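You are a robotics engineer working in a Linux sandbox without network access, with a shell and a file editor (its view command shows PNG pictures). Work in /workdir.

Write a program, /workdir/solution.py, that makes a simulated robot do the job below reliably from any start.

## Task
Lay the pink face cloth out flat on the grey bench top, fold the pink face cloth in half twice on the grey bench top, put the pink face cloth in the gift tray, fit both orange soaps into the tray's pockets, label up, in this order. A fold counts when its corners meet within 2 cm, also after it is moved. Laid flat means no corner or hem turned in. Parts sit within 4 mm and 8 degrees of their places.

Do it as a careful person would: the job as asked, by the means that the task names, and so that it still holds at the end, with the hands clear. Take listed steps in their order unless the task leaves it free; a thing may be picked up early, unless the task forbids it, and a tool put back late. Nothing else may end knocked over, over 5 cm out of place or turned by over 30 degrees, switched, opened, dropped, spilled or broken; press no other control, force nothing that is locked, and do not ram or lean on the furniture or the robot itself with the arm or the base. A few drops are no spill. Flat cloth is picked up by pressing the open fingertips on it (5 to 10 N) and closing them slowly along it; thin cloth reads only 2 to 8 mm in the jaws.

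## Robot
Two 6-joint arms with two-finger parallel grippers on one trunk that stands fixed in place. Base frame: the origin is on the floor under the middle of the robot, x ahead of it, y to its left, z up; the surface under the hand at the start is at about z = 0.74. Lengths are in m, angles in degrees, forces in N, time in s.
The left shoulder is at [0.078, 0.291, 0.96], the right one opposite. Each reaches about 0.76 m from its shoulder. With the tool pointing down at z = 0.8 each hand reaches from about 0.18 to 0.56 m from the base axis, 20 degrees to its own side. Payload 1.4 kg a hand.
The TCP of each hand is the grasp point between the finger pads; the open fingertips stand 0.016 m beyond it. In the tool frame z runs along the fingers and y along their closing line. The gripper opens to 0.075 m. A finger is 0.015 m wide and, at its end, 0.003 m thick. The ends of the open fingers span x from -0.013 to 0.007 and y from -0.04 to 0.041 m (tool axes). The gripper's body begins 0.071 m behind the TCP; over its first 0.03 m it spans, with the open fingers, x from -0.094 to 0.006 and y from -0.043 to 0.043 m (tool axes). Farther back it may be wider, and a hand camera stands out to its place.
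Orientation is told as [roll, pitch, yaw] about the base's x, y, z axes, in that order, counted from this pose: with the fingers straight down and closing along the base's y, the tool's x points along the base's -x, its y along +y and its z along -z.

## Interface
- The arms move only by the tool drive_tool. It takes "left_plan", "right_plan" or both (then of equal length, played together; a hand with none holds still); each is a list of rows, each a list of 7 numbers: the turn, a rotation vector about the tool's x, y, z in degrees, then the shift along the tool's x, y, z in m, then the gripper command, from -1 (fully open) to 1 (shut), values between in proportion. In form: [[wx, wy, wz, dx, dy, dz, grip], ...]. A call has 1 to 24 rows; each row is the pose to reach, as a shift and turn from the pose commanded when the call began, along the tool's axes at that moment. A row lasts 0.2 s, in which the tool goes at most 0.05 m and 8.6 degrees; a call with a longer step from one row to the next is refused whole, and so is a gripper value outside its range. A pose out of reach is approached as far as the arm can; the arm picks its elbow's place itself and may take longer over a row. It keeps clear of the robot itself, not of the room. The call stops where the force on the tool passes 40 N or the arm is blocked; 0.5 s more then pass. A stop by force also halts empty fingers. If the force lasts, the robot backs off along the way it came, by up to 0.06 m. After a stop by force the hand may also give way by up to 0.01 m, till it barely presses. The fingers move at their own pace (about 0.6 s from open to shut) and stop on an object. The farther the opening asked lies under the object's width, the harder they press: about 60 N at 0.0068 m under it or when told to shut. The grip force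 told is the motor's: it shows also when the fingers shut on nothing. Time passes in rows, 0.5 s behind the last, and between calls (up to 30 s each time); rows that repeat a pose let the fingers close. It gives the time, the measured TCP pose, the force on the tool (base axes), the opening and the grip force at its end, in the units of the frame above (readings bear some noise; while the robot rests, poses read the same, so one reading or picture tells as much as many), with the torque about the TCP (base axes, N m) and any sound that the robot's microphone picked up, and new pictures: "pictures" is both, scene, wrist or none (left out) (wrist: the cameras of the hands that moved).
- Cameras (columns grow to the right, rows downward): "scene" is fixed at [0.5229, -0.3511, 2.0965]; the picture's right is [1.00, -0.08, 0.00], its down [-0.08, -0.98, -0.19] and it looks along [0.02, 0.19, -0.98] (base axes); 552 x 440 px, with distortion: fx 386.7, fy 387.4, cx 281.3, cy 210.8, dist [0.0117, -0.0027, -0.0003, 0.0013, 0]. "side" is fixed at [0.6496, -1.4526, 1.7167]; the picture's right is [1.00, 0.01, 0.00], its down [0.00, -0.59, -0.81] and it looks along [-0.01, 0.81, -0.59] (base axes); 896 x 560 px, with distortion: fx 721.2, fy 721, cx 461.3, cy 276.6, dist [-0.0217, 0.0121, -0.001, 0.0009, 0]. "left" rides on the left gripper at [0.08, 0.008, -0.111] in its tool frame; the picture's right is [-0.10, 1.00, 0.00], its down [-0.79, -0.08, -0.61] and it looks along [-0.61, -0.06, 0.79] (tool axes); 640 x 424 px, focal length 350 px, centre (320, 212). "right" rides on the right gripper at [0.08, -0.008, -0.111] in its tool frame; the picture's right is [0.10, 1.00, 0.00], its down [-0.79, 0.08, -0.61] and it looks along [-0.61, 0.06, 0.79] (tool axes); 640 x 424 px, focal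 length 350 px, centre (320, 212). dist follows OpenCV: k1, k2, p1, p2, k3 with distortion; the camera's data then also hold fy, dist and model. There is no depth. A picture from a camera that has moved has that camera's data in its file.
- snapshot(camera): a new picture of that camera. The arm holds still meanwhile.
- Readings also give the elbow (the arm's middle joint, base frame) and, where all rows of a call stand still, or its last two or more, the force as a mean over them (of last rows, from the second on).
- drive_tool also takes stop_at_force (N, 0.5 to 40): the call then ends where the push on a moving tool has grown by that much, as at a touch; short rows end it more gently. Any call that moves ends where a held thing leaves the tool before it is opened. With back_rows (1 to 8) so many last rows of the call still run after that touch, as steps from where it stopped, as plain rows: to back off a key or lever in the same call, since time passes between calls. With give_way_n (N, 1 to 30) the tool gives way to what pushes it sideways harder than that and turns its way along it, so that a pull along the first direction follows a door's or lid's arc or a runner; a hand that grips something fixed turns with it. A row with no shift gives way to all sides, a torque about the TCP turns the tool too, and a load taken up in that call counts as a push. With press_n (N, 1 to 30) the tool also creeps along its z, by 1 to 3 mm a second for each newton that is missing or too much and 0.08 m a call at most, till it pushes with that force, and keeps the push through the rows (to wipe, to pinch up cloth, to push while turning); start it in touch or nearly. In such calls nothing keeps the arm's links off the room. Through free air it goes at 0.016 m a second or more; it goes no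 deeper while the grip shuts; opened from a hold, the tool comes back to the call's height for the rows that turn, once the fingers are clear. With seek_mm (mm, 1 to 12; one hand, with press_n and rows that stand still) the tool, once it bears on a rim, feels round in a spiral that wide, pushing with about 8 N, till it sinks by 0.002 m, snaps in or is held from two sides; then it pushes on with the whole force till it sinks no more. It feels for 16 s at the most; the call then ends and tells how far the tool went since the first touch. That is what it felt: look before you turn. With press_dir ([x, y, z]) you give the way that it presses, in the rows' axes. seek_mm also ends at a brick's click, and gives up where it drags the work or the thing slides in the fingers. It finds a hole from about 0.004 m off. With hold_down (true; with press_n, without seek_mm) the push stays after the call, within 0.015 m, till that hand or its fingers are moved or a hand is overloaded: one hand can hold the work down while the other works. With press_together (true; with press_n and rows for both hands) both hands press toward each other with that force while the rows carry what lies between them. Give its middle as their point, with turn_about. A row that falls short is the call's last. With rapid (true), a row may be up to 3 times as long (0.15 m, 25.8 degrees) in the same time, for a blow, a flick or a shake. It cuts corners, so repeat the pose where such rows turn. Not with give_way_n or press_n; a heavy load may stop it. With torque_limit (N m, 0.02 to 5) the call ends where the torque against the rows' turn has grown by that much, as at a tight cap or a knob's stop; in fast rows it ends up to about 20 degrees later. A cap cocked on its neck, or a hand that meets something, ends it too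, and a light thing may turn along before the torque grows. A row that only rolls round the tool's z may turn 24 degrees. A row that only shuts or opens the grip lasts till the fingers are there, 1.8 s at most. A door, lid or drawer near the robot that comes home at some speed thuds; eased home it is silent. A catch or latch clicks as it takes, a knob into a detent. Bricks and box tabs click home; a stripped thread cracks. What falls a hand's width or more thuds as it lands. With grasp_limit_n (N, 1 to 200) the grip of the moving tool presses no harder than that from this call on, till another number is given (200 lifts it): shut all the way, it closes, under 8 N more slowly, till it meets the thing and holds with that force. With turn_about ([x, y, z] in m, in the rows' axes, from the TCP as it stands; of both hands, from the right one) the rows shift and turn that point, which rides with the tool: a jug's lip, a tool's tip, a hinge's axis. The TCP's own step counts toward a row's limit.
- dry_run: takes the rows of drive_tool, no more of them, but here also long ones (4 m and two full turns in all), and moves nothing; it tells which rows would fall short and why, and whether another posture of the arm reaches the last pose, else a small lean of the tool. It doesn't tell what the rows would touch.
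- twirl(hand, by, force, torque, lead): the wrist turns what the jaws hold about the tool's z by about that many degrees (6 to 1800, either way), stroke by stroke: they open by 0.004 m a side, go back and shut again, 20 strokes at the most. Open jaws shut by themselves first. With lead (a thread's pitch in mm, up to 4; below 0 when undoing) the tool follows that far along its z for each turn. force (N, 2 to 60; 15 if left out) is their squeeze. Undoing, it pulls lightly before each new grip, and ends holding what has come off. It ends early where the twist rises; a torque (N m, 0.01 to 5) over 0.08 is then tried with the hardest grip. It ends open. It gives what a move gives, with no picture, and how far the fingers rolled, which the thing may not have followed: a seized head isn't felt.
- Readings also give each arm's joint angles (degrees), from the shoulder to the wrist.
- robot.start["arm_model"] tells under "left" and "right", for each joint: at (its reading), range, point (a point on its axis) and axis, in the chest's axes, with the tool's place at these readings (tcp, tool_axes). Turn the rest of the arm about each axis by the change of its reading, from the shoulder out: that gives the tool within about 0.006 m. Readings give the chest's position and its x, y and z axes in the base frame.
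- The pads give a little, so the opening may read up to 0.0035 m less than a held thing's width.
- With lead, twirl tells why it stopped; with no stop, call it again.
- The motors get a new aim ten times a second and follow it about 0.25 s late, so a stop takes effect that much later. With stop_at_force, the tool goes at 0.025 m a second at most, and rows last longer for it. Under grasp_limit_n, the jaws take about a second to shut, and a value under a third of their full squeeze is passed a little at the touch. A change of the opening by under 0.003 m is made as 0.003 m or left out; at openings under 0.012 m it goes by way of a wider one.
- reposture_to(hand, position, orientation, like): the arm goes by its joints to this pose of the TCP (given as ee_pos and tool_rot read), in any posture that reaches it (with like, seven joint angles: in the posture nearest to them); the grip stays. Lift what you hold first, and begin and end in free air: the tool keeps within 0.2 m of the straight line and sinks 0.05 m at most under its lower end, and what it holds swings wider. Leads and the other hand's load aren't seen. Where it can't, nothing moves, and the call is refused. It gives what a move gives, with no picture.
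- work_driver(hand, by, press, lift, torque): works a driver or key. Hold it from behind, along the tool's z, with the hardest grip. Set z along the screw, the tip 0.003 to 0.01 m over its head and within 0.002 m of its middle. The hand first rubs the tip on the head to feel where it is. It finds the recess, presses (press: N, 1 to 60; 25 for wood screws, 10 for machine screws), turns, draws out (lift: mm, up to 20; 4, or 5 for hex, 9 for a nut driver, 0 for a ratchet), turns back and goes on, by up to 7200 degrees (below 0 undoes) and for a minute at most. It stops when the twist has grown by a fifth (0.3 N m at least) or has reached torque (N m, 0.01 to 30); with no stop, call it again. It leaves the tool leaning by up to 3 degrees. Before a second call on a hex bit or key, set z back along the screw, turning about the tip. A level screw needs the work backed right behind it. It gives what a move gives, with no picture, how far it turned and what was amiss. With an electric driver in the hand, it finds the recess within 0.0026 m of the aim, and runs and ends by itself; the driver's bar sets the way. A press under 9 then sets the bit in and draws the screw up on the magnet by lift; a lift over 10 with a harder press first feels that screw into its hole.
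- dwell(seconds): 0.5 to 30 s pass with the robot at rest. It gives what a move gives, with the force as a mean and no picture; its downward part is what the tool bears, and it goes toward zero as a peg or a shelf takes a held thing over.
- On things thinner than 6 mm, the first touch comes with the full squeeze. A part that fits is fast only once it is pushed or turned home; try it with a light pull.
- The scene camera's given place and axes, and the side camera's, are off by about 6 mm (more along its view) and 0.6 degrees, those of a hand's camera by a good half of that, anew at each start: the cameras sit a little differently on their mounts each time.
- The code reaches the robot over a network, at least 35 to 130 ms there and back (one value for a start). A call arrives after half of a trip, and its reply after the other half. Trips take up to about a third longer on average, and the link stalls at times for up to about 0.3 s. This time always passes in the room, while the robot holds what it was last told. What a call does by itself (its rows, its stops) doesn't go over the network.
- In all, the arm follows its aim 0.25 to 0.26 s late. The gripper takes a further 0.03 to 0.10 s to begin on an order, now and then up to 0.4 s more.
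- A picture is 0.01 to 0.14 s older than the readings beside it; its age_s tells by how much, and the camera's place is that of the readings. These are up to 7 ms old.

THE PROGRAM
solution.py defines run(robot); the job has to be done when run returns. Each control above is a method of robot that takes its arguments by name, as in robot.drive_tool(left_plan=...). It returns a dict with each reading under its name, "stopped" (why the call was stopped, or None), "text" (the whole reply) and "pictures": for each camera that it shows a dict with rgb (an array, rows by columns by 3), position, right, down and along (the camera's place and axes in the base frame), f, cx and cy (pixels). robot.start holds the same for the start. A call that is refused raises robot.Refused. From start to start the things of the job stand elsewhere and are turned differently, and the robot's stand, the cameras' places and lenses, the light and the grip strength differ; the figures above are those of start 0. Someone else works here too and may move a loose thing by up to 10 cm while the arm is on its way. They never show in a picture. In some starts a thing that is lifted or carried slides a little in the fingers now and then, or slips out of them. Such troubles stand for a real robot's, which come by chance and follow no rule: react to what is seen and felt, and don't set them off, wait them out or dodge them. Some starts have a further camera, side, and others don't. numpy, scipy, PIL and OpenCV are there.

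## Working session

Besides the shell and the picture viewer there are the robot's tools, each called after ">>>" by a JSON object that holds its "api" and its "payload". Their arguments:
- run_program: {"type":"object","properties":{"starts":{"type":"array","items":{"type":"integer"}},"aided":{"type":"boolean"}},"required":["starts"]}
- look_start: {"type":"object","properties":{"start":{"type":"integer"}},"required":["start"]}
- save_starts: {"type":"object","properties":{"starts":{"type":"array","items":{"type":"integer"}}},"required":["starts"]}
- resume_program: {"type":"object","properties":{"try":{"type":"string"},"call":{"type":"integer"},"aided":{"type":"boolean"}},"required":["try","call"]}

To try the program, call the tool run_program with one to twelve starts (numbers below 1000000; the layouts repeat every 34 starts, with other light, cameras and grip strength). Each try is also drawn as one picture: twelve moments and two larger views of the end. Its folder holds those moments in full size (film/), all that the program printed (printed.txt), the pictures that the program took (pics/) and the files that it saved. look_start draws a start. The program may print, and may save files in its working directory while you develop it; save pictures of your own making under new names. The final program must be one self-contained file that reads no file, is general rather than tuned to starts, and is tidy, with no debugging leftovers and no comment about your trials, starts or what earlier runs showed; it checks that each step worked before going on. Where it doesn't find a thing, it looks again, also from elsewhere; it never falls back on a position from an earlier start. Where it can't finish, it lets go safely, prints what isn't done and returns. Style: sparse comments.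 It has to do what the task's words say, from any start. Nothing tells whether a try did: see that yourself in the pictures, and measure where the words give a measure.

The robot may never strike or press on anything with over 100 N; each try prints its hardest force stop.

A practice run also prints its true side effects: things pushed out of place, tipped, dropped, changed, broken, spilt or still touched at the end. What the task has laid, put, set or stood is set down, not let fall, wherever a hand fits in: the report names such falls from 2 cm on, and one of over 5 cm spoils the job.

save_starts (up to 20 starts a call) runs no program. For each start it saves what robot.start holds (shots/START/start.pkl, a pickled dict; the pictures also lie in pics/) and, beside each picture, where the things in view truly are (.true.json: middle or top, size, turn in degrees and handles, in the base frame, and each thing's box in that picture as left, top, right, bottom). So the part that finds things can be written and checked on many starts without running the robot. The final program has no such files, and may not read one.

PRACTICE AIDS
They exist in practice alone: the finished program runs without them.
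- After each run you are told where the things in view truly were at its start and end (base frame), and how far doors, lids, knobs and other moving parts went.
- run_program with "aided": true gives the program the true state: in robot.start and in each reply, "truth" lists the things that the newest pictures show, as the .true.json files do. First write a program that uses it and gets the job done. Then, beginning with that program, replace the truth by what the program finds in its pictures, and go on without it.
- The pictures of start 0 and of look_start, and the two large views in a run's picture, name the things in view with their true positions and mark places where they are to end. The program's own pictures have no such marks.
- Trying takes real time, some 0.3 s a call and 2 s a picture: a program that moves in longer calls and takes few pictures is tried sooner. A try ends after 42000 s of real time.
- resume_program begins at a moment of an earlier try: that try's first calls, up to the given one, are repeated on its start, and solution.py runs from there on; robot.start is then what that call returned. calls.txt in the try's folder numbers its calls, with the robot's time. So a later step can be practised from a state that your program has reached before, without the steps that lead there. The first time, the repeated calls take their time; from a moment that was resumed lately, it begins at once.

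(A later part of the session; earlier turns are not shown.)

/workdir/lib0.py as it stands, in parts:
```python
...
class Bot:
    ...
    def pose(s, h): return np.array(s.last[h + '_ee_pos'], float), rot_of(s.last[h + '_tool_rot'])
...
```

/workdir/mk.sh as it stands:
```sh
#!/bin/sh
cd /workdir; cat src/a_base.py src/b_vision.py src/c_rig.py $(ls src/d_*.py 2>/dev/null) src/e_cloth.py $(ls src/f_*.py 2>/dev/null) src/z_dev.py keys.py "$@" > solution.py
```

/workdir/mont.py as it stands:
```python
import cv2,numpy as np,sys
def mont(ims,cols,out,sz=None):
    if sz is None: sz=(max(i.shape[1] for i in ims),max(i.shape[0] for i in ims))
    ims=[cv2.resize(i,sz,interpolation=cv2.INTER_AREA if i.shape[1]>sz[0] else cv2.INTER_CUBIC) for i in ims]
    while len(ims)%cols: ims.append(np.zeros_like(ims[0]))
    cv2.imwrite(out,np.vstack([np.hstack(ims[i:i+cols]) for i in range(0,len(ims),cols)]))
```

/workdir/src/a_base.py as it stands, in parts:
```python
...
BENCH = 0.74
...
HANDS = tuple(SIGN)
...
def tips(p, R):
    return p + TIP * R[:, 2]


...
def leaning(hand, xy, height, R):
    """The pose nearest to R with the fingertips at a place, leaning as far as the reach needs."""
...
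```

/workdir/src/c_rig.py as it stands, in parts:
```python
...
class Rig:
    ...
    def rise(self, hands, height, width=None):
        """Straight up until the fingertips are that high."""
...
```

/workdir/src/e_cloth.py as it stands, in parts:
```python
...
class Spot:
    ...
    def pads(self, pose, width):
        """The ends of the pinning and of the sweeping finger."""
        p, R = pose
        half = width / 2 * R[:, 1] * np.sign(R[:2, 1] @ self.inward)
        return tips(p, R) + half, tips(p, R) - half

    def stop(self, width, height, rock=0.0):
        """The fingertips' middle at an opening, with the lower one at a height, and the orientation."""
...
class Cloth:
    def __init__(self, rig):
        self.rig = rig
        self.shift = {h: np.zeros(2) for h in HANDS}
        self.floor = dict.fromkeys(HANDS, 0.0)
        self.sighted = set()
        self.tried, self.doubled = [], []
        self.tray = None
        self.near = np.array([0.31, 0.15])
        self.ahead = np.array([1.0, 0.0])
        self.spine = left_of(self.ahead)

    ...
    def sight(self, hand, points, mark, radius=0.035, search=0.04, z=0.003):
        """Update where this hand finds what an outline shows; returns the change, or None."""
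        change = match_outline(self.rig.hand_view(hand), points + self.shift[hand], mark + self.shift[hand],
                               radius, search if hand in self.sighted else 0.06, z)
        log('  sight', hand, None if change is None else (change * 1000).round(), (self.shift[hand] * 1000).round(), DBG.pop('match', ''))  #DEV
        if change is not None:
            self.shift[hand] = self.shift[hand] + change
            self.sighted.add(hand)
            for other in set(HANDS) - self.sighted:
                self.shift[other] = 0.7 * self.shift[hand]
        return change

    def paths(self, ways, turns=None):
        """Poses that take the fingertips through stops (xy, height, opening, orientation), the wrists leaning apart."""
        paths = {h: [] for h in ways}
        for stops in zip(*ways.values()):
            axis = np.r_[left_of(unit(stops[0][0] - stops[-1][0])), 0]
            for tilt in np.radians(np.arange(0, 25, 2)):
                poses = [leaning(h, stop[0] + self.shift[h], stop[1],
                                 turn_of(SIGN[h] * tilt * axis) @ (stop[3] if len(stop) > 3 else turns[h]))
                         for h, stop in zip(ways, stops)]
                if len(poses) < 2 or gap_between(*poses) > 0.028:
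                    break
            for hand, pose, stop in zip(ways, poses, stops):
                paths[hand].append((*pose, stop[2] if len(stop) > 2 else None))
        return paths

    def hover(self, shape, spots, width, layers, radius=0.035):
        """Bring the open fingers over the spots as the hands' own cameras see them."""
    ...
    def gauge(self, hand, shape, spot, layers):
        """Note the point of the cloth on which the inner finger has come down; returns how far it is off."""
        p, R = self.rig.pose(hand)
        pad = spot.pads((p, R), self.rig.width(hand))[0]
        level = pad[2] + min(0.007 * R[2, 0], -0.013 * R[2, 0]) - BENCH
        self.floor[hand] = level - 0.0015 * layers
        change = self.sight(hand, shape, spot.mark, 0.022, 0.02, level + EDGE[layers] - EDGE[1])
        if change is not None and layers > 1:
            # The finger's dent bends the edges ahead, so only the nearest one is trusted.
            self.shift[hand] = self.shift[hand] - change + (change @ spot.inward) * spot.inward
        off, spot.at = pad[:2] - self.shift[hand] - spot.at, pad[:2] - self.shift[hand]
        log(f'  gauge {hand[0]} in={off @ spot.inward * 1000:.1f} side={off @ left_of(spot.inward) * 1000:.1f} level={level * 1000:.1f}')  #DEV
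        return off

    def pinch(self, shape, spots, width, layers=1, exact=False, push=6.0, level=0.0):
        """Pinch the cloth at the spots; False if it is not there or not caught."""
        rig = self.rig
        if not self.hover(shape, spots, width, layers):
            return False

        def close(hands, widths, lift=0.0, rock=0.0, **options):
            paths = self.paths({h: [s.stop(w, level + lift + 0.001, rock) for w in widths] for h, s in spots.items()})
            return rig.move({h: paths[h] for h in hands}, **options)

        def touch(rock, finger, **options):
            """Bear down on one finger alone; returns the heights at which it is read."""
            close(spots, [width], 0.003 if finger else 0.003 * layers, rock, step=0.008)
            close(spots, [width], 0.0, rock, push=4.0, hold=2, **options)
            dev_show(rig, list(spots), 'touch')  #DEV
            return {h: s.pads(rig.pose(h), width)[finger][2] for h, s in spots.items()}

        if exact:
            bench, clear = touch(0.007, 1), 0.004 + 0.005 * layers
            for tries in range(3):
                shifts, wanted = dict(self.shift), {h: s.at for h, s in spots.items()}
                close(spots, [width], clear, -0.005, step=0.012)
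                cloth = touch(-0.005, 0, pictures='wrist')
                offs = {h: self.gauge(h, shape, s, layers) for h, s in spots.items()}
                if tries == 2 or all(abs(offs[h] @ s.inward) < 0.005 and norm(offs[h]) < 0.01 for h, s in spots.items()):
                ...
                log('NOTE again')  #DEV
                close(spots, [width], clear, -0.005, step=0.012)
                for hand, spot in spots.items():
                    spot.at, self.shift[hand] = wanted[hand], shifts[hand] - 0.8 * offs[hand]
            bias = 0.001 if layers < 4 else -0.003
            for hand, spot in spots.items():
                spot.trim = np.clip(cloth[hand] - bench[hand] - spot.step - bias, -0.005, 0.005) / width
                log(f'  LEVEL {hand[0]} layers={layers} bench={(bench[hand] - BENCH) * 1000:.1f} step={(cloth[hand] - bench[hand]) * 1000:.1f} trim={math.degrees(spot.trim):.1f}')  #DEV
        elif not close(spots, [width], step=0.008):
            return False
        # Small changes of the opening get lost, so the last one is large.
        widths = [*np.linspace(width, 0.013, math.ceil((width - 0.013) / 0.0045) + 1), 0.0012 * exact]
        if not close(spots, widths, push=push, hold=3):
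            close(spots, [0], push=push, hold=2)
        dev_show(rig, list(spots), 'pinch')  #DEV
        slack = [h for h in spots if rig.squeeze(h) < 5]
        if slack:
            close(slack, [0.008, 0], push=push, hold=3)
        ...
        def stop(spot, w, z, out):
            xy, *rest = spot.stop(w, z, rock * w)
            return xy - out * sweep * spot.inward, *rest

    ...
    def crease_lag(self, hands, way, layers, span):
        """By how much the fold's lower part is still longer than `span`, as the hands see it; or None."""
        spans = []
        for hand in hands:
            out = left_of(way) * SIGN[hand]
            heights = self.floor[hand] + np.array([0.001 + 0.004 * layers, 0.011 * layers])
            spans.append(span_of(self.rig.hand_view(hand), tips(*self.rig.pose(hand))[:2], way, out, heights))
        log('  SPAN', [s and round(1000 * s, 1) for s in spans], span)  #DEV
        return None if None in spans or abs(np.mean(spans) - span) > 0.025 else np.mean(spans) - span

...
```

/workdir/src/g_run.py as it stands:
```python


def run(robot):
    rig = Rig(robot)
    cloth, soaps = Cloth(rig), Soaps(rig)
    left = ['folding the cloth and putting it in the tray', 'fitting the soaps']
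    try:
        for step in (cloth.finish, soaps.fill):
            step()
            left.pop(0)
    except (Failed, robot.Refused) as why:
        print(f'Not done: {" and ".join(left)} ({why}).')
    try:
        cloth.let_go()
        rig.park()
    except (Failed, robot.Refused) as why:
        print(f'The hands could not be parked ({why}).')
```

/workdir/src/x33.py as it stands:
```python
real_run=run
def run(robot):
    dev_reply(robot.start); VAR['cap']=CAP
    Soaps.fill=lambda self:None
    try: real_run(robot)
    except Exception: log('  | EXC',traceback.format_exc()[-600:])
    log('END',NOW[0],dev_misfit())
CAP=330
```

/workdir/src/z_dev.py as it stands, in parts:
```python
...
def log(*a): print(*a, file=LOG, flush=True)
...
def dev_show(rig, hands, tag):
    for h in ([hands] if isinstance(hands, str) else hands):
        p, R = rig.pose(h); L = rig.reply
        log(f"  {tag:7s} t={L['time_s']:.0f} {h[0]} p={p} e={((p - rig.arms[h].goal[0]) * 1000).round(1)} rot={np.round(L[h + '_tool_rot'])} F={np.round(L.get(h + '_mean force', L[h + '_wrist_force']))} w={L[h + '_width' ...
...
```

```bash
cd /workdir && cut -c1-230 runs/047_start133/log.txt | head -50; echo; grep -n -B8 -A3 'stopped' runs/047_start125/log.txt | cut -c1-220 | head -90
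```

```text
LOOK t=3/4 area=0.41 angles=[103, 119, 110, 97, 70] open=0.4 top=0.79 oc=[[0.589, 0.424, 0.743], [0.459, 0.42, 0.745], [0.491, 0.345, 0.756], [0.653, 0.316, 0.743]]
  holds [] []
PULL left [0.457 0.433] [0.28  0.267]
  sight left None [0. 0.] 0.53
LOOK t=10/12 area=0.41 angles=[103, 122, 112, 96, 70] open=0.4 top=0.79 oc=[[0.589, 0.424, 0.743], [0.459, 0.42, 0.745], [0.491, 0.345, 0.756], [0.653, 0.316, 0.743]]
  holds [] []
PULL left [0.485 0.362] [0.28  0.267]
  sight left None [0. 0.] 0.5
LOOK t=18/24 area=0.41 angles=[103, 118, 111, 98, 70] open=0.4 top=0.79 oc=[[0.589, 0.424, 0.743], [0.459, 0.42, 0.745], [0.491, 0.345, 0.756], [0.653, 0.316, 0.743]]
  holds [] []
PULL left [0.485 0.362] [0.28  0.267]
  sight left None [0. 0.] 0.51
LOOK t=26/36 area=0.41 angles=[102, 122, 111, 97, 70] open=0.4 top=0.79 oc=[[0.589, 0.424, 0.743], [0.459, 0.42, 0.745], [0.491, 0.345, 0.756], [0.653, 0.316, 0.743]]
  holds [] []
PULL left [0.485 0.36 ] [0.28  0.267]
  sight left None [0. 0.] 0.51
LOOK t=34/46 area=0.41 angles=[102, 122, 112, 96, 71] open=0.4 top=0.79 oc=[[0.589, 0.424, 0.743], [0.459, 0.42, 0.745], [0.491, 0.345, 0.756], [0.653, 0.316, 0.743]]
  holds [] []
PULL left [0.512 0.49 ] [0.28  0.347]
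  sight left None [0. 0.] 0.92
LOOK t=46/58 area=0.41 angles=[103, 118, 109, 97, 69] open=0.4 top=0.79 oc=[[0.589, 0.424, 0.743], [0.459, 0.42, 0.745], [0.491, 0.345, 0.756], [0.653, 0.316, 0.743]]
  holds [] []
PULL left [0.513 0.49 ] [0.28  0.347]
  sight left None [0. 0.] 0.88
LOOK t=59/70 area=0.41 angles=[103, 120, 112, 96, 70] open=0.4 top=0.79 oc=[[0.589, 0.424, 0.743], [0.459, 0.42, 0.745], [0.491, 0.345, 0.756], [0.653, 0.316, 0.743]]
SHAKE left [0.553 0.465] False
  sight left None [0. 0.] 0.98
LOOK t=73/93 area=0.41 angles=[102, 115, 109, 96, 68] open=0.4 top=0.79 oc=[[0.589, 0.424, 0.743], [0.459, 0.42, 0.745], [0.491, 0.345, 0.756], [0.653, 0.316, 0.743]]
  holds [] []
PULL left [0.554 0.491] [0.28  0.347]
  sight left None [0. 0.] 0.97
LOOK t=86/110 area=0.41 angles=[102, 120, 111, 96, 72] open=0.4 top=0.79 oc=[[0.589, 0.424, 0.743], [0.459, 0.42, 0.745], [0.491, 0.345, 0.756], [0.653, 0.316, 0.743]]
  holds [] []
PULL left [0.688 0.329] [0.31  0.107]
  sight left None [0. 0.] -0.22
LOOK t=96/120 area=0.41 angles=[103, 119, 111, 98, 70] open=0.4 top=0.79 oc=[[0.589, 0.424, 0.743], [0.459, 0.42, 0.745], [0.491, 0.345, 0.756], [0.653, 0.316, 0.743]]
  holds [] []
PULL left [0.688 0.329] [0.31  0.107]
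  sight left None [0. 0.] -0.21
LOOK t=106/131 area=0.41 angles=[102, 118, 110, 98, 70] open=0.4 top=0.79 oc=[[0.589, 0.424, 0.743], [0.459, 0.42, 0.745], [0.491, 0.345, 0.756], [0.653, 0.316, 0.743]]
  holds [] []
SHAKE left [0.481 0.434] False
  sight left None [0. 0.] 0.57
LOOK t=114/140 area=0.41 angles=[102, 119, 112, 96, 70] open=0.4 top=0.79 oc=[[0.589, 0.424, 0.743], [0.459, 0.42, 0.745], [0.491, 0.345, 0.756], [0.653, 0.316, 0.743]]
  holds [] []
SHAKE left [0.481 0.434] False
  sight left None [0. 0.] 0.56
LOOK t=122/150 area=0.41 angles=[102, 119, 112, 97, 69] open=0.4 top=0.79 oc=[[0.589, 0.424, 0.743], [0.459, 0.42, 0.745], [0.491, 0.345, 0.756], [0.653, 0.316, 0.743]]
  holds [] []
PULL left [0.456 0.433] [0.28  0.267]

37-  carry   t=94 l p=[0.327 0.266 0.766] e=[-1.  -0.6  2. ] rot=[ -1. -12. -90.] F=[ 5.  0. -3.] w=0.0036 ff=52.1
38-  carry   t=94 r p=[0.318 0.065 0.762] e=[-2.7 -2.6 -2.1] rot=[  1. -11.  90.] F=[ 6.  7. -2.] w=0.0044 ff=12.9
39-LOOK t=105/276 area=1.00 angles=[95, 93, 97, 89] open=1.0 top=0.748 oc=[[0.567, 0.298, 0.743], [0.303, 0.278, 0.744], [0.317, 0.015, 0.743], [0.578, 0.03, 0.743]]
40-FOLD1
41-  sight left [-2. -6.] [-7. -1.] 0.97
42-  sight right [ 2. -2.] [-14.  36.] 0.97
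43-  sight left [1. 0.] [-9. -7.] 0.97
44-  sight right [3. 1.] [-12.  34.] 0.97
45:  | ['stopped in row 3 (right hand): the arm was blocked (hand on something outside); the commanded pose is now the measured one']
46-  touch   t=118 l p=[0.304 0.262 0.76 ] e=[0. 0. 0.] rot=[ 11. -13. -89.] F=[-0.  2.  9.] w=0.048 ff=0.1
47-  touch   t=118 r p=[0.322 0.076 0.775] e=[0. 0. 0.] rot=[-12. -25.  99.] F=[ 1.  1. 15.] w=0.048 ff=0.0
48-  touch   t=122 l p=[0.31  0.262 0.758] e=[-2.4  0.1  0.9] rot=[ -3. -14. -86.] F=[-2. -1.  9.] w=0.0476 ff=0.0
--
148-  sight right [ 34. -18.] [ 4. 44.] 0.92
149-  sight right [-9. -6.] [38. 26.] 0.85
150-  sight right [10.  8.] [29. 20.] 0.82
151-  touch   t=244 r p=[0.51  0.113 0.781] e=[-3.4 -1.7 17.7] rot=[ 20. -32.   3.] F=[ 3.  4. 14.] w=0.0636 ff=0.2
152-  touch   t=247 r p=[0.512 0.119 0.774] e=[-1.4  3.1 16.8] rot=[  7. -35.  11.] F=[ 2.  4. 11.] w=0.064 ff=0.0
153-  sight right None [39. 28.] 
154-  gauge r in=3.3 side=0.7 level=20.5
155-  LEVEL r layers=4 bench=18.8 step=5.7 trim=-3.0
156:  | ['stopped in row 13 (right hand): the force on the tool passed its limit at 40 N (the readings are from after the stop); the commanded pose is now the measured one']
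157-  pinch   t=252 r p=[0.513 0.102 0.766] e=[  7.7 -41.5  14.9] rot=[ 33. -24.  -6.] F=[ -4. -14.  29.] w=0.0 ff=39.5
158:  | ['stopped in row 3 (right hand): the force on the tool passed its limit at 40 N (the readings are from after the stop); the commanded pose is now the measured one']
159-LOOK t=262/546 area=0.25 angles=[95, 97, 92, 95] open=0.27 top=0.781 oc=[[0.502, 0.088, 0.765], [0.5, 0.085, 0.76], [0.501, 0.073, 0.749], [0.505, 0.086, 0.743]]
160-ST stow B[-12, 7] C[0, 5] D[3, 2] max=15 z [3, 9, 20, 25] A [-25, -512] top 41 t=262
161-BED along 435.0 575.0 across -56.0 81.0 area 0.255 overhang 0.432 tray [ 0.529 -0.376]
--
168-ST stow B[-12, 7] C[0, 5] D[3, 2] max=15 z [3, 9, 20, 25] A [-25, -512] top 41 t=285
169-BED along 435.0 575.0 across -56.0 81.0 area 0.255 overhang 0.432 tray [ 0.529 -0.376]
170-STOW
171-  plans [(32, 26, 180), (79, 26, 270)]
172-  tray [  5.234 -18.786  10.106] {'rough': 0.89, 'tray': [0.64, 0.98, 0.98, 0.98, 0.98, 0.98, 0.98, 0.98, 0.98, 0.98]}
173-  sight right [20. 23.] [0. 0.] 0.85
174-  sight right [ 4. -1.] [20. 23.] 0.86
175-  touch   t=300 r p=[0.494 0.11  0.777] e=[-5.9 -1.5 12.8] rot=[ 17. -24.   7.] F=[ 4.  5. 16.] w=0.0692 ff=0.1
176:  | ['stopped in row 3 (right hand): the arm was blocked (hand on something outside); the commanded pose is now the measured one']
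177-  touch   t=305 r p=[0.499 0.112 0.777] e=[0. 0. 0.] rot=[  7. -31.  11.] F=[ 5.  6. 15.] w=0.0696 ff=0.1
178-  sight right None [24. 22.] 0.47
179-  gauge r in=-1.2 side=-0.0 level=23.6
180-  LEVEL r layers=4 bench=13.7 step=13.5 trim=3.7
181-  pinch   t=309 r p=[0.52  0.1   0.765] e=[ 26.7 -36.8  13.4] rot=[ 45. -16.  -7.] F=[ -6. -18.  22.] w=0.0 ff=40.5
182:  | ['stopped in row 2 (right hand): the force on the tool passed its limit at 40 N (the readings are from after the stop); the commanded pose is now the measured one']
183-LOOK t=319/598 area=0.26 angles=[98, 93, 95, 97] open=0.27 top=0.781 oc=[[0.503, 0.084, 0.764], [0.498, 0.081, 0.759], [0.499, 0.071, 0.749], [0.503, 0.083, 0.743]]
184-ST stow B[-11, 6] C[-1, 5] D[1, 0] max=14 z [3, 9, 19, 24] A [-27, -509] top 41 t=319
185-BED along 433.0 572.0 across -55.0 81.0 area 0.256 overhang 0.432 tray [ 0.529 -0.376]
--
188-  tray [-17.783 -38.429  11.849] {'rough': 0.86, 'tray': [0.32, 0.97, 0.71, 0.97, 0.82, 0.97, 0.64, 0.97, 0.97, 0.97]}
189-  sight right [11. 11.] [24. 22.] 0.85
190-  sight right [ 2. -4.] [35. 33.] 0.88
191-  touch   t=336 r p=[0.505 0.118 0.782] e=[-5.5  1.1 18.4] rot=[ 19. -32.   3.] F=[ 3.  5. 12.] w=0.0696 ff=0.0
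192-  touch   t=340 r p=[0.514 0.116 0.774] e=[ 3.4 -1.7 16.4] rot=[  6. -35.   9.] F=[-3. -2. 11.] w=0.07 ff=0.2
193-  sight right None [37. 29.] 
194-  gauge r in=-2.7 side=-3.5 level=20.1
195-  LEVEL r layers=4 bench=19.4 step=4.8 trim=-3.5
196:  | ['stopped in row 15 (right hand): the force on the tool passed its limit at 52 N (the readings are from after the stop); the commanded pose is now the measured one']
197-  pinch   t=345 r p=[0.521 0.095 0.768] e=[ 13.4 -48.3  16.5] rot=[ 32. -26.  -7.] F=[-12. -19.  27.] w=0.0 ff=40.7
198:  | ['stopped in row 4 (right hand): the force on the tool passed its limit at 60 N (the readings are from after the stop); the commanded pose is now the measured one']
199-LOOK t=355/620 area=0.26 angles=[97, 93, 96, 98] open=0.27 top=0.781 oc=[[0.503, 0.084, 0.764], [0.498, 0.081, 0.759], [0.499, 0.071, 0.749], [0.503, 0.083, 0.743]]
200-ST stow B[-11, 6] C[-1, 5] D[1, 0] max=14 z [3, 9, 19, 24] A [-27, -509] top 41 t=355
201-BED along 432.0 572.0 across -55.0 81.0 area 0.256 overhang 0.432 tray [ 0.529 -0.376]
```

View /workdir/runs/047_start125/film.png

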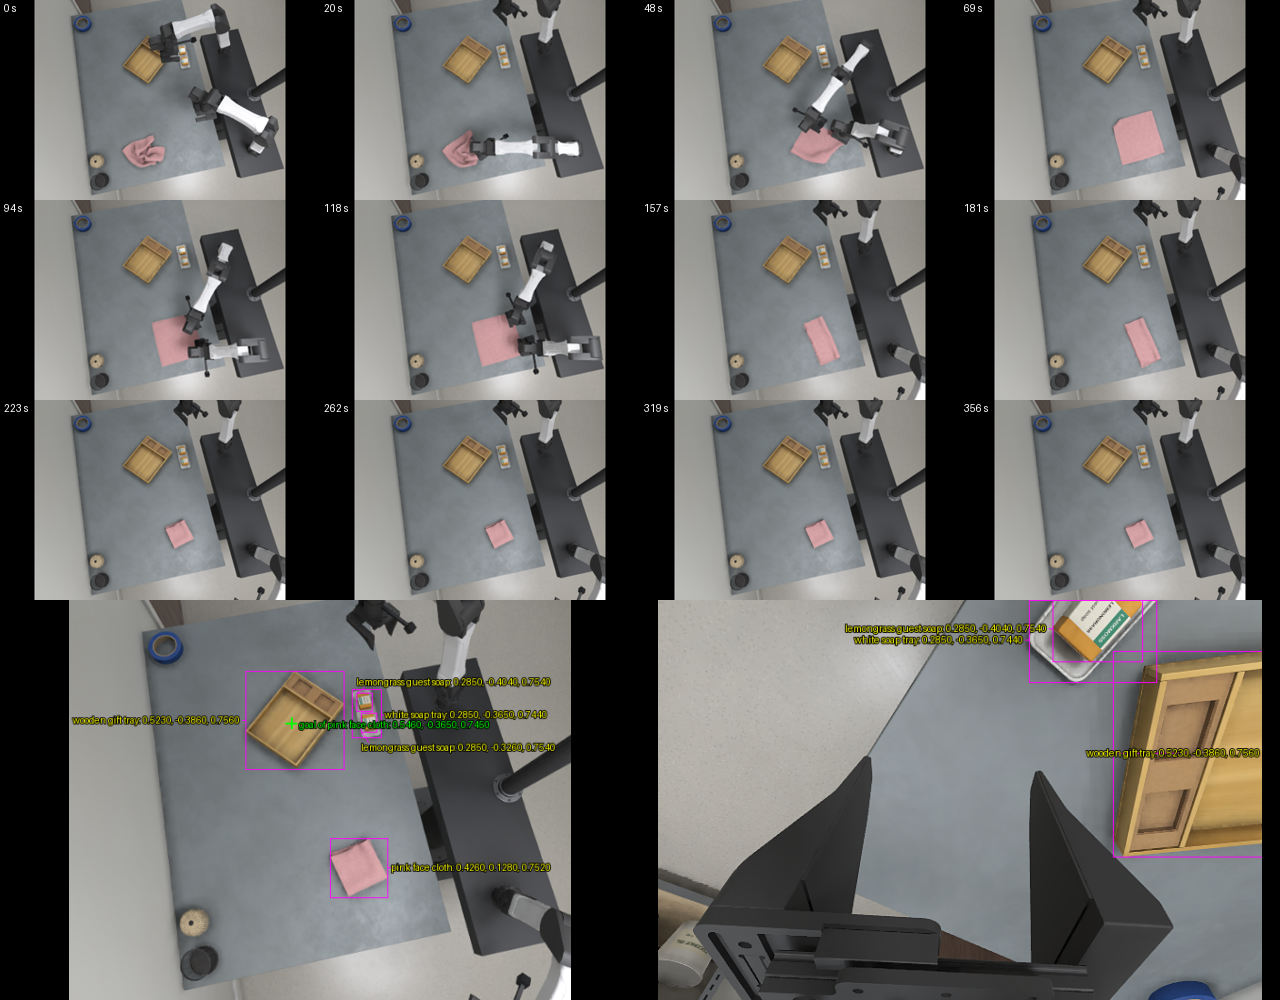

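```bash
cd /workdir && ls runs/047_start133/pics | head -30; cat mm.py | head -30; grep -h LEVEL runs/04[4-7]_start*/log.txt | awk '{split($4,a,"="); k=$2" "$3; v[k]=v[k]" "int(a[2])} END{for(k in v) print k":"v[k]}'; grep -E 'sight|LEVEL|gauge' runs/047_start125/log.txt | head -40 | cut -c1-100
```

```text
000_left.json
000_left.png
000_right.json
000_right.png
000_scene.json
000_scene.png
000_side.json
000_side.png
003_scene.json
003_scene.png
005_left.json
005_left.png
010_scene.json
010_scene.png
012_left.json
012_left.png
017_scene.json
017_scene.png
019_left.json
019_left.png
024_scene.json
024_scene.png
026_left.json
026_left.png
031_scene.json
031_scene.png
033_left.json
033_left.png
039_scene.json
039_scene.png
import cv2,sys
from mont import mont
ims=[]
for a in sys.argv[2:]:
    run,*ns=a.split(',')
    for n in ns:
        import glob
        f=glob.glob(f'runs/{run}/pics/{n}*.png')[0]; im=cv2.imread(f)
        if 'scene' in f:
            import numpy as np
            h=cv2.cvtColor(im,cv2.COLOR_BGR2LAB)[...,1].astype(int); h=cv2.blur(h.astype(np.float32),(15,15)); y,x=np.unravel_index(h.argmax(),h.shape)
            im=cv2.resize(cv2.getRectSubPix(im,(150,100),(float(x),float(y))),(640,424),interpolation=cv2.INTER_CUBIC)
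        elif 'side' not in f: im=im[::-1,::-1].copy()
        cv2.putText(im,run[4:]+' '+n,(3,24),0,0.8,(0,0,255),2); ims.append(im)
mont(ims,int(sys.argv[1]),'v/m0.png',(400,265))
r layers=1: 2 3 4 6 5 0 4 0 2 3 3 6 7 8 6 3 2 4 3 6 6 1 13 12 4 0 3 6 7 2 4 2 10 3 4 0 1 16 1 1 4 6 6 4 3 2
l layers=1: 1 0 3 -2 3 2 -3 1 1 -2 0 -2 -1 0 2 2 4 0 1 -4 -1 1 1 1 2 2 -3 -2 0 1 1 0 1 0 2 2 2 0 1 0 0 -2 -2 1 0 0
l layers=2: -1 0 -1 0 -1 -1 0 1 0 -1 0 0 0 0 0 0 -1 0 -1 0 -1 0 0 0 0 0 -2 -1 0 0 0 0 0 -1 -1 0 -1 0 0 0 0 0 0 0 0 0 0 0 0 0 0 0
r layers=4: 1 2 1 2 3 1 1 1 2 1 1 0 0 3 2 0 1 2 2 2 2 2 0 2 1 4 3 6 7 2 1 4 3 5 5 1 5 8 2 1 2 4 0 2 1 1 9 2 2 1 1 18 13 19 0 3 1 1 1 4 2 2
  sight left [-8. -9.] [0. 0.] 0.97
  sight left [-1. -1.] [-8. -9.] 0.97
  sight left [3. 1.] [ -9. -10.] 0.98
  sight right [-8. 40.] [-4. -6.] 0.95
  sight left [-3.  3.] [-6. -9.] 0.97
  sight right [-3. -3.] [-12.  34.] 0.94
  sight left [1. 2.] [-9. -6.] 0.98
  sight right [3. 4.] [-15.  31.] 0.97
  sight left [1. 3.] [-8. -4.] 0.97
  sight right [-2.  1.] [-12.  35.] 0.96
  sight left [-2. -6.] [-7. -1.] 0.97
  sight right [ 2. -2.] [-14.  36.] 0.97
  sight left [1. 0.] [-9. -7.] 0.97
  sight right [3. 1.] [-12.  34.] 0.97
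  sight left [ 1. -1.] [-8. -7.] 0.96
  gauge l in=-3.8 side=1.4 level=-0.1
  sight right [13.  9.] [-9. 35.] 0.85
  gauge r in=-3.4 side=3.1 level=14.0
  LEVEL l layers=1 bench=-0.0 step=1.6 trim=-2.9
  LEVEL r layers=1 bench=16.8 step=0.2 trim=-4.5
  sight left [ 0. 10.] [-7. -8.] 0.92
  sight right [37. 30.] [ 4. 44.] 0.88
  sight left [-1. 15.] [-7. -2.] 0.94
  sight right [-9.  5.] [42. 52.] 0.93
  sight left [-2. 13.] [-7.  4.] 0.94
  sight right [0. 4.] [33. 58.] 0.93
  sight left [-4. 12.] [-9.  9.] 0.89
  sight right [ 2. -7.] [33. 63.] 0.93
  sight left [-1.  0.] [-7. -8.] 0.97
  sight left [0. 2.] [-8. -8.] 0.96
  sight left [-9. -3.] [-8. -6.] 0.96
  gauge l in=-3.4 side=3.2 level=3.5
  LEVEL l layers=2 bench=-0.8 step=4.4 trim=-2.8
  sight left [0. 0.] [-8. -7.] 0.97
  sight left [-4.  0.] [-8. -7.] 0.96
  sight left [-6. -2.] [-12.  -7.] 0.95
  gauge l in=-3.6 side=4.0 level=3.6
  LEVEL l layers=2 bench=-0.6 step=4.4 trim=-2.9
  sight left [-2.  8.] [-12.  -8.] 0.97
  sight left [ 0. -2.] [-13.   0.] 0.96
```

```bash
cd /workdir && python3 mm.py 3 047_start133,003_scene,005_left,012_left,033_left,000_left,000_right; cat runs/047_start133/pics/005_left.json; grep -c 'None' runs/047_start133/log.txt; grep -E 'sight' runs/047_start133/log.txt | awk '{print $2,$3,$NF}' | tr '\n' ';'
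```

```text
{"position": [0.3969, 0.4347, 0.9167], "right": [0.0468, 0.9989, -0.01], "down": [0.7969, -0.0312, 0.6033], "along": [0.6024, -0.0362, -0.7974], "f": 349.6, "cx": 320.0, "cy": 212.0, "age_s": 0.097}33
left None 0.53;left None 0.5;left None 0.51;left None 0.51;left None 0.92;left None 0.88;left None 0.98;left None 0.97;left None -0.22;left None -0.21;left None 0.57;left None 0.56;left None 0.5;left None 0.57;left None 0.44;left None 0.43;left None 0.88;left None 0.9;left None 0.97;left None 0.96;left None 0.55;left None -0.22;left None 0.91;left None 0.58;left None 0.48;left None 0.47;left None 0.51;left None 0.92;left None 0.89;left None 0.88;left None 0.89;left None 0.92;left None 0.89;
```

View /workdir/v/m0.png

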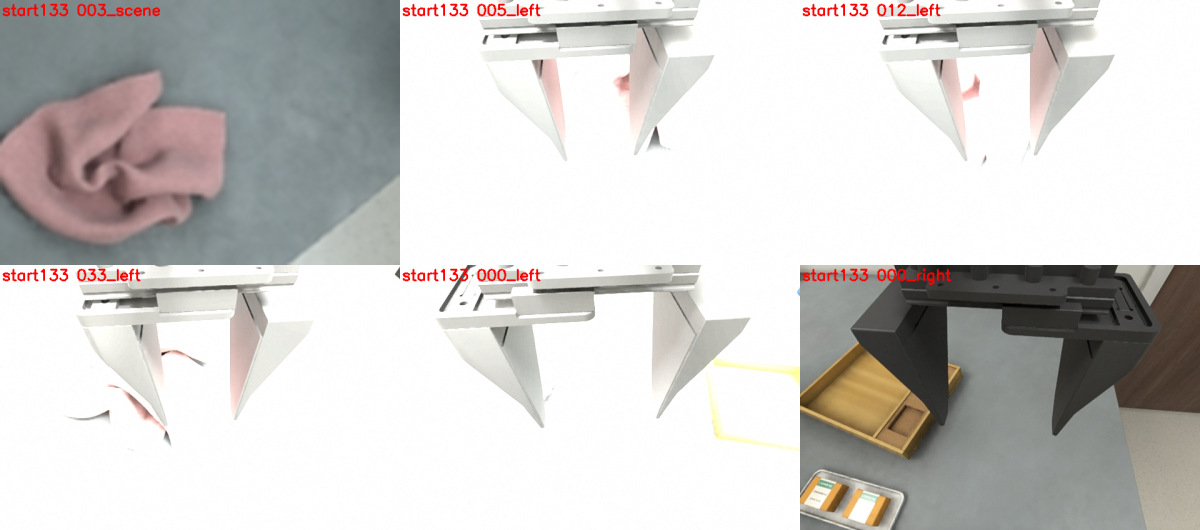

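```bash
cd /workdir && cat > ex2.py <<'EOF'
import glob,cv2,numpy as np,re,sys
seen={}
for d in sorted(glob.glob('runs/*_start*'))+sorted(glob.glob('shots/*')):
    n=int(re.findall(r'\d+',d)[-1])
    if n in seen: continue
    r=[]
    for c in ('left','right','scene'):
        f=glob.glob(f'{d}/pics/000_{c}.png')
        if not f: break
        im=cv2.imread(f[0]); r.append((int(np.median(im)),round(float((im.min(2)>248).mean()),2),int(np.percentile(im,10))))
    else: seen[n]=r
print(len(seen),'starts')
for k,c in enumerate(('left','right','scene')):
    print(c,'median',np.percentile([r[k][0] for r in seen.values()],[0,5,25,50,75,95,100]))
    print('  white',[(n,r[k]) for n,r in sorted(seen.items()) if r[k][1]>0.08 or r[k][0]<50])
EOF
python3 ex2.py
```

```text
76 starts
left median [ 58.   107.   126.25 139.5  151.   181.25 255.  ]
  white [(133, (255, 0.8, 199))]
right median [ 90.   110.75 128.25 140.5  154.   176.25 192.  ]
  white []
scene median [ 98.  123.5 137.  149.  161.  179.5 191. ]
  white []
```

>>> {"api": "save_starts", "payload": {"starts": [500,501,502,503,504,505,506,507,508,509,510,511,512,513,514,515,516,517,518,519]}}

```text
shots/500: start.pkl, pics/000_scene.true.json, pics/000_right.true.json, pics/000_left.true.json, pics/000_side.true.json
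shots/501: start.pkl, pics/000_scene.true.json, pics/000_right.true.json, pics/000_left.true.json, pics/000_side.true.json
shots/502: start.pkl, pics/000_scene.true.json, pics/000_right.true.json, pics/000_left.true.json, pics/000_side.true.json
shots/503: start.pkl, pics/000_scene.true.json, pics/000_right.true.json, pics/000_left.true.json, pics/000_side.true.json
shots/504: start.pkl, pics/000_scene.true.json, pics/000_right.true.json, pics/000_left.true.json, pics/000_side.true.json
shots/505: start.pkl, pics/000_scene.true.json, pics/000_right.true.json, pics/000_left.true.json, pics/000_side.true.json
shots/506: start.pkl, pics/000_scene.true.json, pics/000_right.true.json, pics/000_left.true.json, pics/000_side.true.json
shots/507: start.pkl, pics/000_scene.true.json, pics/000_right.true.json, pics/000_left.true.json, pics/000_side.true.json
shots/508: start.pkl, pics/000_scene.true.json, pics/000_right.true.json, pics/000_left.true.json, pics/000_side.true.json
shots/509: start.pkl, pics/000_scene.true.json, pics/000_right.true.json, pics/000_left.true.json, pics/000_side.true.json
shots/510: start.pkl, pics/000_scene.true.json, pics/000_right.true.json, pics/000_left.true.json, pics/000_side.true.json
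shots/511: start.pkl, pics/000_scene.true.json, pics/000_right.true.json, pics/000_left.true.json, pics/000_side.true.json
shots/512: start.pkl, pics/000_scene.true.json, pics/000_right.true.json, pics/000_left.true.json, pics/000_side.true.json
shots/513: start.pkl, pics/000_scene.true.json, pics/000_right.true.json, pics/000_left.true.json, pics/000_side.true.json
shots/514: start.pkl, pics/000_scene.true.json, pics/000_right.true.json, pics/000_left.true.json, pics/000_side.true.json
shots/515: start.pkl, pics/000_scene.true.json, pics/000_right.true.json, pics/000_left.true.json, pics/000_side.true.json
shots/516: start.pkl, pics/000_scene.true.json, pics/000_right.true.json, pics/000_left.true.json, pics/000_side.true.json
shots/517: start.pkl, pics/000_scene.true.json, pics/000_right.true.json, pics/000_left.true.json, pics/000_side.true.json
shots/518: start.pkl, pics/000_scene.true.json, pics/000_right.true.json, pics/000_left.true.json, pics/000_side.true.json
shots/519: start.pkl, pics/000_scene.true.json, pics/000_right.true.json, pics/000_left.true.json, pics/000_side.true.json
```

```bash
cd /workdir && python3 ex2.py; ls -d runs/*_start31 runs/*_start99 runs/*_start65 shots/31 2>/dev/null; cut -c1-150 runs/047_start128/log.txt | grep -vE '^  (carry|sight|holds)' | head -90
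```

```text
96 starts
left median [ 58.   110.75 126.25 141.   151.   180.25 255.  ]
  white [(133, (255, 0.8, 199))]
right median [ 90.  112.  129.  140.5 154.5 177.  247. ]
  white [(516, (247, 0.34, 87))]
scene median [ 98.   121.   135.   147.5  160.25 176.5  191.  ]
  white []
runs/045_start99
shots/31
LOOK t=4/5 area=0.36 angles=[101, 141, 116, 96, 116] open=0.35 top=0.789 oc=[[0.551, 0.254, 0.743], [0.446, 0.227, 0.745], [0.48, 0.222, 0.762], [0.64
PULL left [0.451 0.219] [0.28 0.27]
  pinch   t=21 l p=[0.463 0.231 0.757] e=[-1.9 -0.6  0.2] rot=[-0.  0. 17.] F=[-3. -1. 10.] w=0.0047 ff=11.3
LOOK t=30/134 area=0.47 angles=[94, 140, 123, 74, 115] open=0.48 top=0.781 oc=[[0.42, 0.281, 0.743], [0.268, 0.292, 0.745], [0.321, 0.233, 0.765], [0.
PULL left [0.37  0.169] [0.31 0.03]
  pinch   t=46 l p=[0.378 0.189 0.761] e=[ 8.3 -3.4  4.5] rot=[-2.  0. 74.] F=[ 0.  0. 13.] w=0.0075 ff=21.8
LOOK t=60/216 area=0.73 angles=[97, 119, 97, 133] open=0.72 top=0.773 oc=[[0.426, 0.27, 0.743], [0.207, 0.194, 0.75], [0.259, 0.1, 0.76], [0.487, 0.06
PULL left [0.212 0.185] [0.28 0.27]
  pinch   t=77 l p=[0.229 0.182 0.76 ] e=[-4.5 -2.7  5.4] rot=[ -1.  29. -13.] F=[-1. -1. 12.] w=0.005 ff=9.0
LOOK t=92/292 area=0.76 angles=[98, 134, 142, 137, 106, 93] open=0.75 top=0.771 oc=[[0.43, 0.28, 0.743], [0.297, 0.284, 0.756], [0.228, 0.05, 0.744], 
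PULL left [0.49  0.061] [0.52 0.02]
  pinch   t=111 l p=[0.468 0.085 0.758] e=[-2.6 -0.6  0.7] rot=[ -0.   0. -41.] F=[-4.  1. 10.] w=0.0047 ff=10.9
LOOK t=122/349 area=0.98 angles=[84, 99, 89, 92] open=0.98 top=0.75 oc=[[0.485, 0.276, 0.748], [0.22, 0.255, 0.743], [0.268, -0.009, 0.743], [0.523, 0
LAY corner [0.22 0.24] [ 0.27 -0.02]
  pinch   t=141 l p=[0.239 0.24  0.758] e=[0.3 2.  1.9] rot=[ -6.  14. -40.] F=[-3.  0. 11.] w=0.005 ff=9.6
  pinch   t=141 r p=[0.286 0.036 0.765] e=[4.3 1.3 9.1] rot=[  6. -18.  54.] F=[-2. -3. 14.] w=0.0 ff=40.6
LOOK t=149/393 area=0.97 angles=[86, 102, 97, 93] open=0.96 top=0.751 oc=[[0.473, 0.286, 0.748], [0.22, 0.256, 0.748], [0.262, 0.002, 0.743], [0.524, 
LAY corner [0.22 0.25] [ 0.27 -0.  ]
  pinch   t=173 l p=[0.237 0.239 0.758] e=[-1.5  0.8  2. ] rot=[ -5.  14. -40.] F=[ 0.  0. 12.] w=0.0037 ff=53.3
  pinch   t=173 r p=[0.279 0.048 0.767] e=[ 4.5  2.4 11.3] rot=[  6. -22.  49.] F=[-0. -2. 18.] w=0.002 ff=53.0
  | ['stopped in row 12 (right hand): the held thing left the tool; the commanded pose is now the measured one']
LOOK t=189/468 area=0.26 angles=[93, 106, 104, 134, 133] open=0.27 top=0.798 oc=[[0.526, 0.311, 0.743], [0.494, 0.287, 0.786], [0.437, 0.245, 0.756], 
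PULL left [0.493 0.136] [0.31 0.03]
  pinch   t=202 l p=[0.488 0.161 0.758] e=[3.1 0.9 1. ] rot=[ -1.   4. 100.] F=[-1. -1. 10.] w=0.004 ff=52.9
LOOK t=217/526 area=0.28 angles=[141, 96, 140, 123, 130, 93] open=0.28 top=0.798 oc=[[0.526, 0.123, 0.743], [0.409, 0.131, 0.787], [0.339, 0.143, 0.75
PULL left [0.344 0.133] [0.28 0.27]
  pinch   t=229 l p=[0.349 0.123 0.769] e=[-5.3  1.7 11.8] rot=[ -1.   1. -56.] F=[-2. -1. 17.] w=0.0088 ff=53.0
LOOK t=240/584 area=0.34 angles=[138, 96, 92, 117, 91] open=0.34 top=0.795 oc=[[0.47, 0.259, 0.743], [0.345, 0.261, 0.779], [0.283, 0.245, 0.743], [0.
PULL left [0.469 0.248] [0.55 0.32]
  pinch   t=251 l p=[0.446 0.246 0.758] e=[1.2 0.1 0.7] rot=[-0. -0. 28.] F=[-2. -1. 10.] w=0.0043 ff=52.6
LOOK t=266/629 area=0.35 angles=[93, 88, 94, 118] open=0.35 top=0.791 oc=[[0.552, 0.337, 0.743], [0.41, 0.309, 0.772], [0.352, 0.264, 0.743], [0.396, 
PULL left [0.398 0.125] [0.31 0.03]
  pinch   t=282 l p=[0.393 0.149 0.758] e=[0.6 1.6 0.8] rot=[ 0. -0. 91.] F=[-0.  1. 11.] w=0.0053 ff=9.2
LOOK t=296/684 area=0.35 angles=[88, 94, 114, 97] open=0.36 top=0.791 oc=[[0.523, 0.146, 0.743], [0.386, 0.19, 0.772], [0.316, 0.179, 0.743], [0.296, 
SHAKE left [0.306 0.164] False
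  pinch   t=308 l p=[0.302 0.169 0.759] e=[ 0.5 -2.7  2.4] rot=[ -1.   0. -20.] F=[-1. -1. 13.] w=0.0092 ff=52.5
LOOK t=324/774 area=0.27 angles=[67, 96, 112, 128, 77] open=0.28 top=0.8 oc=[[0.506, 0.194, 0.744], [0.366, 0.212, 0.776], [0.377, 0.18, 0.743], [0.47
PULL left [0.271 0.177] [0.28 0.27]
  pinch   t=350 l p=[0.283 0.172 0.758] e=[-2.7 -5.8  1.5] rot=[ -2.   4. -14.] F=[-1.  1. 12.] w=0.0075 ff=28.0
LOOK t=359/843 area=0.34 angles=[110, 114, 127, 128, 113, 74, 100] open=0.34 top=0.794 oc=[[0.493, 0.179, 0.743], [0.366, 0.272, 0.743], [0.377, 0.197
  | EXC ion.py", line 1932, in run
    try: real_run(robot)
         ~~~~~~~~^^^^^^^
  File "solution.py", line 1919, in run
    step()
    ~~~~^^
  File "solution.py", line 1611, in finish
    outline = self.spread(outline, rounds and outline.area < 0.56 * CLOTH ** 2)
  File "solution.py", line 1326, in spread
    before, outline = outline, self.attempt(move, outline, *details)
                               ~~~~~~~~~~~~^^^^^^^^^^^^^^^^^^^^^^^^^
  File "solution.py", line 1141, in attempt
    if NOW[0] > VAR['cap']: raise TimeoutError  #DEV
                            ^^^^^^^^^^^^^^^^^^
TimeoutError

END 358.8  tray [0.422, -0.36] 76.0
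```

```bash
cd /workdir && for d in runs/04[67]_start*; do echo ${d##*/} $(sed -n '/^STOW/,$p' $d/log.txt | grep -m1 -E '^  tray \[' | sed 's/{.*//') $(sed -n '/^STOW/,$p' $d/log.txt | grep -m1 -E 'gauge r' | grep -o 'level.*') $(grep -m1 'LEVEL r layers=4' $d/log.txt | grep -o 'bench=[^ ]*') f1 $(grep -m1 'LEVEL r layers=1' $d/log.txt | grep -o 'bench=[^ ]*') $(sed -n '/^STOW/,$p' $d/log.txt | grep -E '^  carry' | sed -n '4p' | grep -oE 'e=\[[^]]*\]|F=\[[^]]*\]') ; done
```

```text
046_start104 tray [12.265 3.789 -7.653] level=10.5 bench=2.4 f1 bench=4.9 e=[ 0.9 0.1 -1.8] F=[-6. 1. 3.]
046_start106 tray [-0.854 6.526 -9.19 ] level=10.9 bench=1.8 f1 bench=0.8 e=[-7.6 7.4 -2.5] F=[ 4. -2. 2.]
046_start107 tray [ 6.799 0.64 -5.025] level=10.9 bench=2.9 f1 bench=3.5 e=[ 2.5 -5.1 -0.6] F=[-8. -0. 2.]
046_start108 tray [22.256 -2.011 -4.825] level=13.7 bench=4.4 f1 bench=6.6 e=[-14.8 0.2 -11.1] F=[ 9. -2. 1.]
046_start110 tray [ 5.449 -0.351 -8.099] level=8.7 bench=0.8 f1 bench=7.3 e=[ 0.2 3.4 -3.3] F=[ 1. -1. 3.]
046_start112 tray [ 9.486 -1.527 0.562] level=12.4 bench=2.9 f1 bench=2.0 e=[5.9 0.8 2.8] F=[-2. -0. 3.]
046_start113 tray [ 3.903 -9.657 -6.984] level=9.6 bench=1.8 f1 bench=4.7 e=[-4.3 0.8 -4. ] F=[ 7. -2. 0.]
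046_start115 tray [-3.774 -1.414 1.384] level=9.3 bench=1.9 f1 bench=2.3 e=[-2. 2.9 1.6] F=[2. 0. 4.]
046_start119 tray [18.394 -9.085 -4.389] level=18.3 bench=9.2 f1 bench=10.1 e=[ -1.8 6.5 -10.6] F=[13. -4. 0.]
046_start121 tray [ 4.913 6.655 -0.733] level=12.4 bench=2.4 f1 bench=3.3 e=[5.6 1.3 3.6] F=[-4. 0. 2.]
046_start122 tray [ 5.498 -12.362 -6.091] level=9.9 bench=2.6 f1 bench=4.6 e=[-1.4 3.3 -0.2] F=[-2. 0. 3.]
046_start123 tray [ 4.742 5.601 -6.343] level=11.5 bench=1.4 f1 bench=-0.1 e=[4.5 2.9 4.1] F=[-5. 0. 3.]
047_start124 tray [ 8.195 1.231 -0.821] level=11.0 bench=1.8 f1 bench=1.7 e=[ 4.3 -1.9 4.6] F=[ 0. -0. 3.]
047_start125 tray [ 3.258 -54.423 12.9 ] level=20.5 bench=18.8 f1 bench=16.8
047_start126 tray [-1.138 7.043 -3.474] level=8.6 bench=0.8 f1 bench=1.9 e=[ 7.1 -1.9 2.2] F=[-2. -0. 3.]
047_start127 tray [ 7.545 9.975 -4.969] level=12.7 bench=3.3 f1 bench=1.0 e=[-0.9 -1.4 2.5] F=[ 4. -1. 2.]
047_start128 f1
047_start129 tray [ 4.405 -1.403 -6.207] level=11.0 bench=1.3 f1 bench=4.6 e=[3.2 0.4 1. ] F=[-2. -1. 3.]
047_start130 tray [ 16.446 -19.426 -1.344] level=9.9 bench=1.9 f1 bench=6.6 e=[8.5 1.2 8.7] F=[1. 0. 3.]
047_start131 tray [ 15.457 -13.826 -8.221] level=10.1 bench=1.4 f1 bench=6.9 e=[ 7.3 -3. 2.5] F=[ 0. -0. 3.]
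047_start132 tray [ 9.324 -6.637 -6.693] level=11.6 bench=4.3 f1 bench=4.7 e=[0.4 1.2 2.4] F=[-3. 1. 2.]
047_start133 f1
047_start134 tray [-0.628 -5.713 5.193] level=10.3 bench=2.2 f1 bench=3.3 e=[ 0.9 0.8 -1.8] F=[-9. 2. 3.]
047_start135 tray [ 7.488 5.695 -7.278] level=11.9 bench=2.9 f1 bench=2.9 e=[4. 2.5 1.7] F=[-1. 0. 2.]
```

```bash
cd /workdir && python3 - <<'EOF'
s=open('src/e_cloth.py').read()
def rep(a,b):
    global s
    assert s.count(a)==1,(s.count(a),a); s=s.replace(a,b)
rep("""        self.floor = dict.fromkeys(HANDS, 0.0)
""","""        # How much too high each hand reads its height: roughly, and on top of that at the last exact pinch.
        self.lift, self.floor = dict.fromkeys(HANDS, 0.0), dict.fromkeys(HANDS, 0.0)
""")
rep("radius, search if hand in self.sighted else 0.06, z)","radius, search if hand in self.sighted else 0.07, z + self.lift[hand])")
rep("leaning(h, stop[0] + self.shift[h], stop[1],","leaning(h, stop[0] + self.shift[h], stop[1] + self.lift[h],")
rep("-0.013 * R[2, 0]) - BENCH\n","-0.013 * R[2, 0]) - BENCH - self.lift[hand]\n")
rep("heights = self.floor[hand] + np","heights = self.lift[hand] + self.floor[hand] + np")
rep("""        rig = self.rig
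        if not self.hover(shape, spots, width, layers):
            return False

        def close(""","""        rig = self.rig

        def close(""")
rep('''        def touch(rock, finger, **options):
            """Bear down on one finger alone; returns the heights at which it is read."""
            close(spots, [width], 0.003 if finger else 0.003 * layers, rock, step=0.008)
            close(spots, [width], 0.0, rock, push=4.0, hold=2, **options)
            dev_show(rig, list(spots), 'touch')  #DEV
            return {h: s.pads(rig.pose(h), width)[finger][2] for h, s in spots.items()}

        if exact:
            bench, clear = touch(0.007, 1), 0.004 + 0.005 * layers
            for tries in range(3):
                shifts, wanted = dict(self.shift), {h: s.at for h, s in spots.items()}
                close(spots, [width], clear, -0.005, step=0.012)
                cloth = touch(-0.005, 0, pictures='wrist')
''','''        def touch(start, rock, **options):
            close(spots, [width], start, rock, step=0.008)
            close(spots, [width], 0.0, rock, push=4.0, hold=2, **options)
            dev_show(rig, list(spots), 'touch')  #DEV

        def heights(finger):
            return {h: s.pads(rig.pose(h), width)[finger][2] for h, s in spots.items()}

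        for tries in range(3):
            if not self.hover(shape, spots, width, layers):
                return False
            if layers == 3:
                break
            touch(0.003, 0.007 * exact)
            if tries == 2 or self.is_level(spots, width):
                break
            rig.rise(spots, 0.06)
        if exact:
            bench, clear = heights(1), 0.004 + 0.005 * layers
            for tries in range(3):
                shifts, wanted = dict(self.shift), {h: s.at for h, s in spots.items()}
                close(spots, [width], clear, -0.005, step=0.012)
                touch(0.003 * layers, -0.005, pictures='wrist')
                cloth = heights(0)
''')
rep("        elif not close(spots, [width], step=0.008):\n","        elif layers == 3 and not close(spots, [width], step=0.008):\n")
rep('''    def pinch(self,''','''    def is_level(self, hands, width):
        """Whether the fingertips met the bench about where they were meant to; if not, learn the height."""
        errors = {}
        for hand in hands:
            p, R = self.rig.pose(hand)
            errors[hand] = tips(p, R)[2] - width / 2 * abs(R[2, 1]) - BENCH - self.lift[hand] - 0.0025
            if abs(errors[hand]) > 0.0055:
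                self.lift[hand] = np.clip(self.lift[hand] + errors[hand], -0.02, 0.025)
                log('NOTE lift', hand, round(1000 * self.lift[hand]))  #DEV
        log('  level', {h: round(1000 * e, 1) for h, e in errors.items()})  #DEV
        return max(map(abs, errors.values())) <= 0.0055

    def pinch(self,''')
open('src/e_cloth.py','w').write(s)
EOF
./mk.sh src/g_run.py src/x33.py; W=0.0104 SEQ="[0,1,2,3,4,4,6]" python3 fake.py 4; grep EXC -A12 log.txt; grep -E 'level|NOTE|FOLD|STOW' log.txt
```

```text
4 233.9999999999999
NOTE lift left -6
NOTE lift right -12
  level {'left': np.float64(-5.8), 'right': np.float64(-12.3)}
NOTE lift left -12
NOTE lift right -20
  level {'left': np.float64(-5.7), 'right': np.float64(-12.8)}
NOTE doubled
FOLD1
NOTE lift left -18
NOTE lift right -20
  level {'left': np.float64(-6.5), 'right': np.float64(-13.9)}
NOTE lift left -20
NOTE lift right -20
  level {'left': np.float64(-6.4), 'right': np.float64(-13.9)}
  gauge l in=-1.3 side=11.0 level=-5.4
  gauge r in=-6.1 side=-9.1 level=-13.0
NOTE again
  gauge l in=0.4 side=2.3 level=-5.7
  gauge r in=-6.6 side=-9.9 level=-13.8
NOTE again
  gauge l in=0.5 side=3.8 level=-5.9
  gauge r in=-7.0 side=-10.7 level=-14.8
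FOLD2
NOTE lift left -20
  level {'left': np.float64(-10.6)}
NOTE lift left -20
  level {'left': np.float64(-10.6)}
  gauge l in=-0.5 side=-3.6 level=-7.1
STOW
NOTE lift right -20
  level {'right': np.float64(-18.2)}
NOTE lift right -20
  level {'right': np.float64(-18.2)}
  gauge r in=-9.9 side=10.5 level=-11.2
NOTE again
  gauge r in=-9.9 side=10.5 level=-11.9
NOTE again
  gauge r in=7.1 side=10.5 level=-12.7
```

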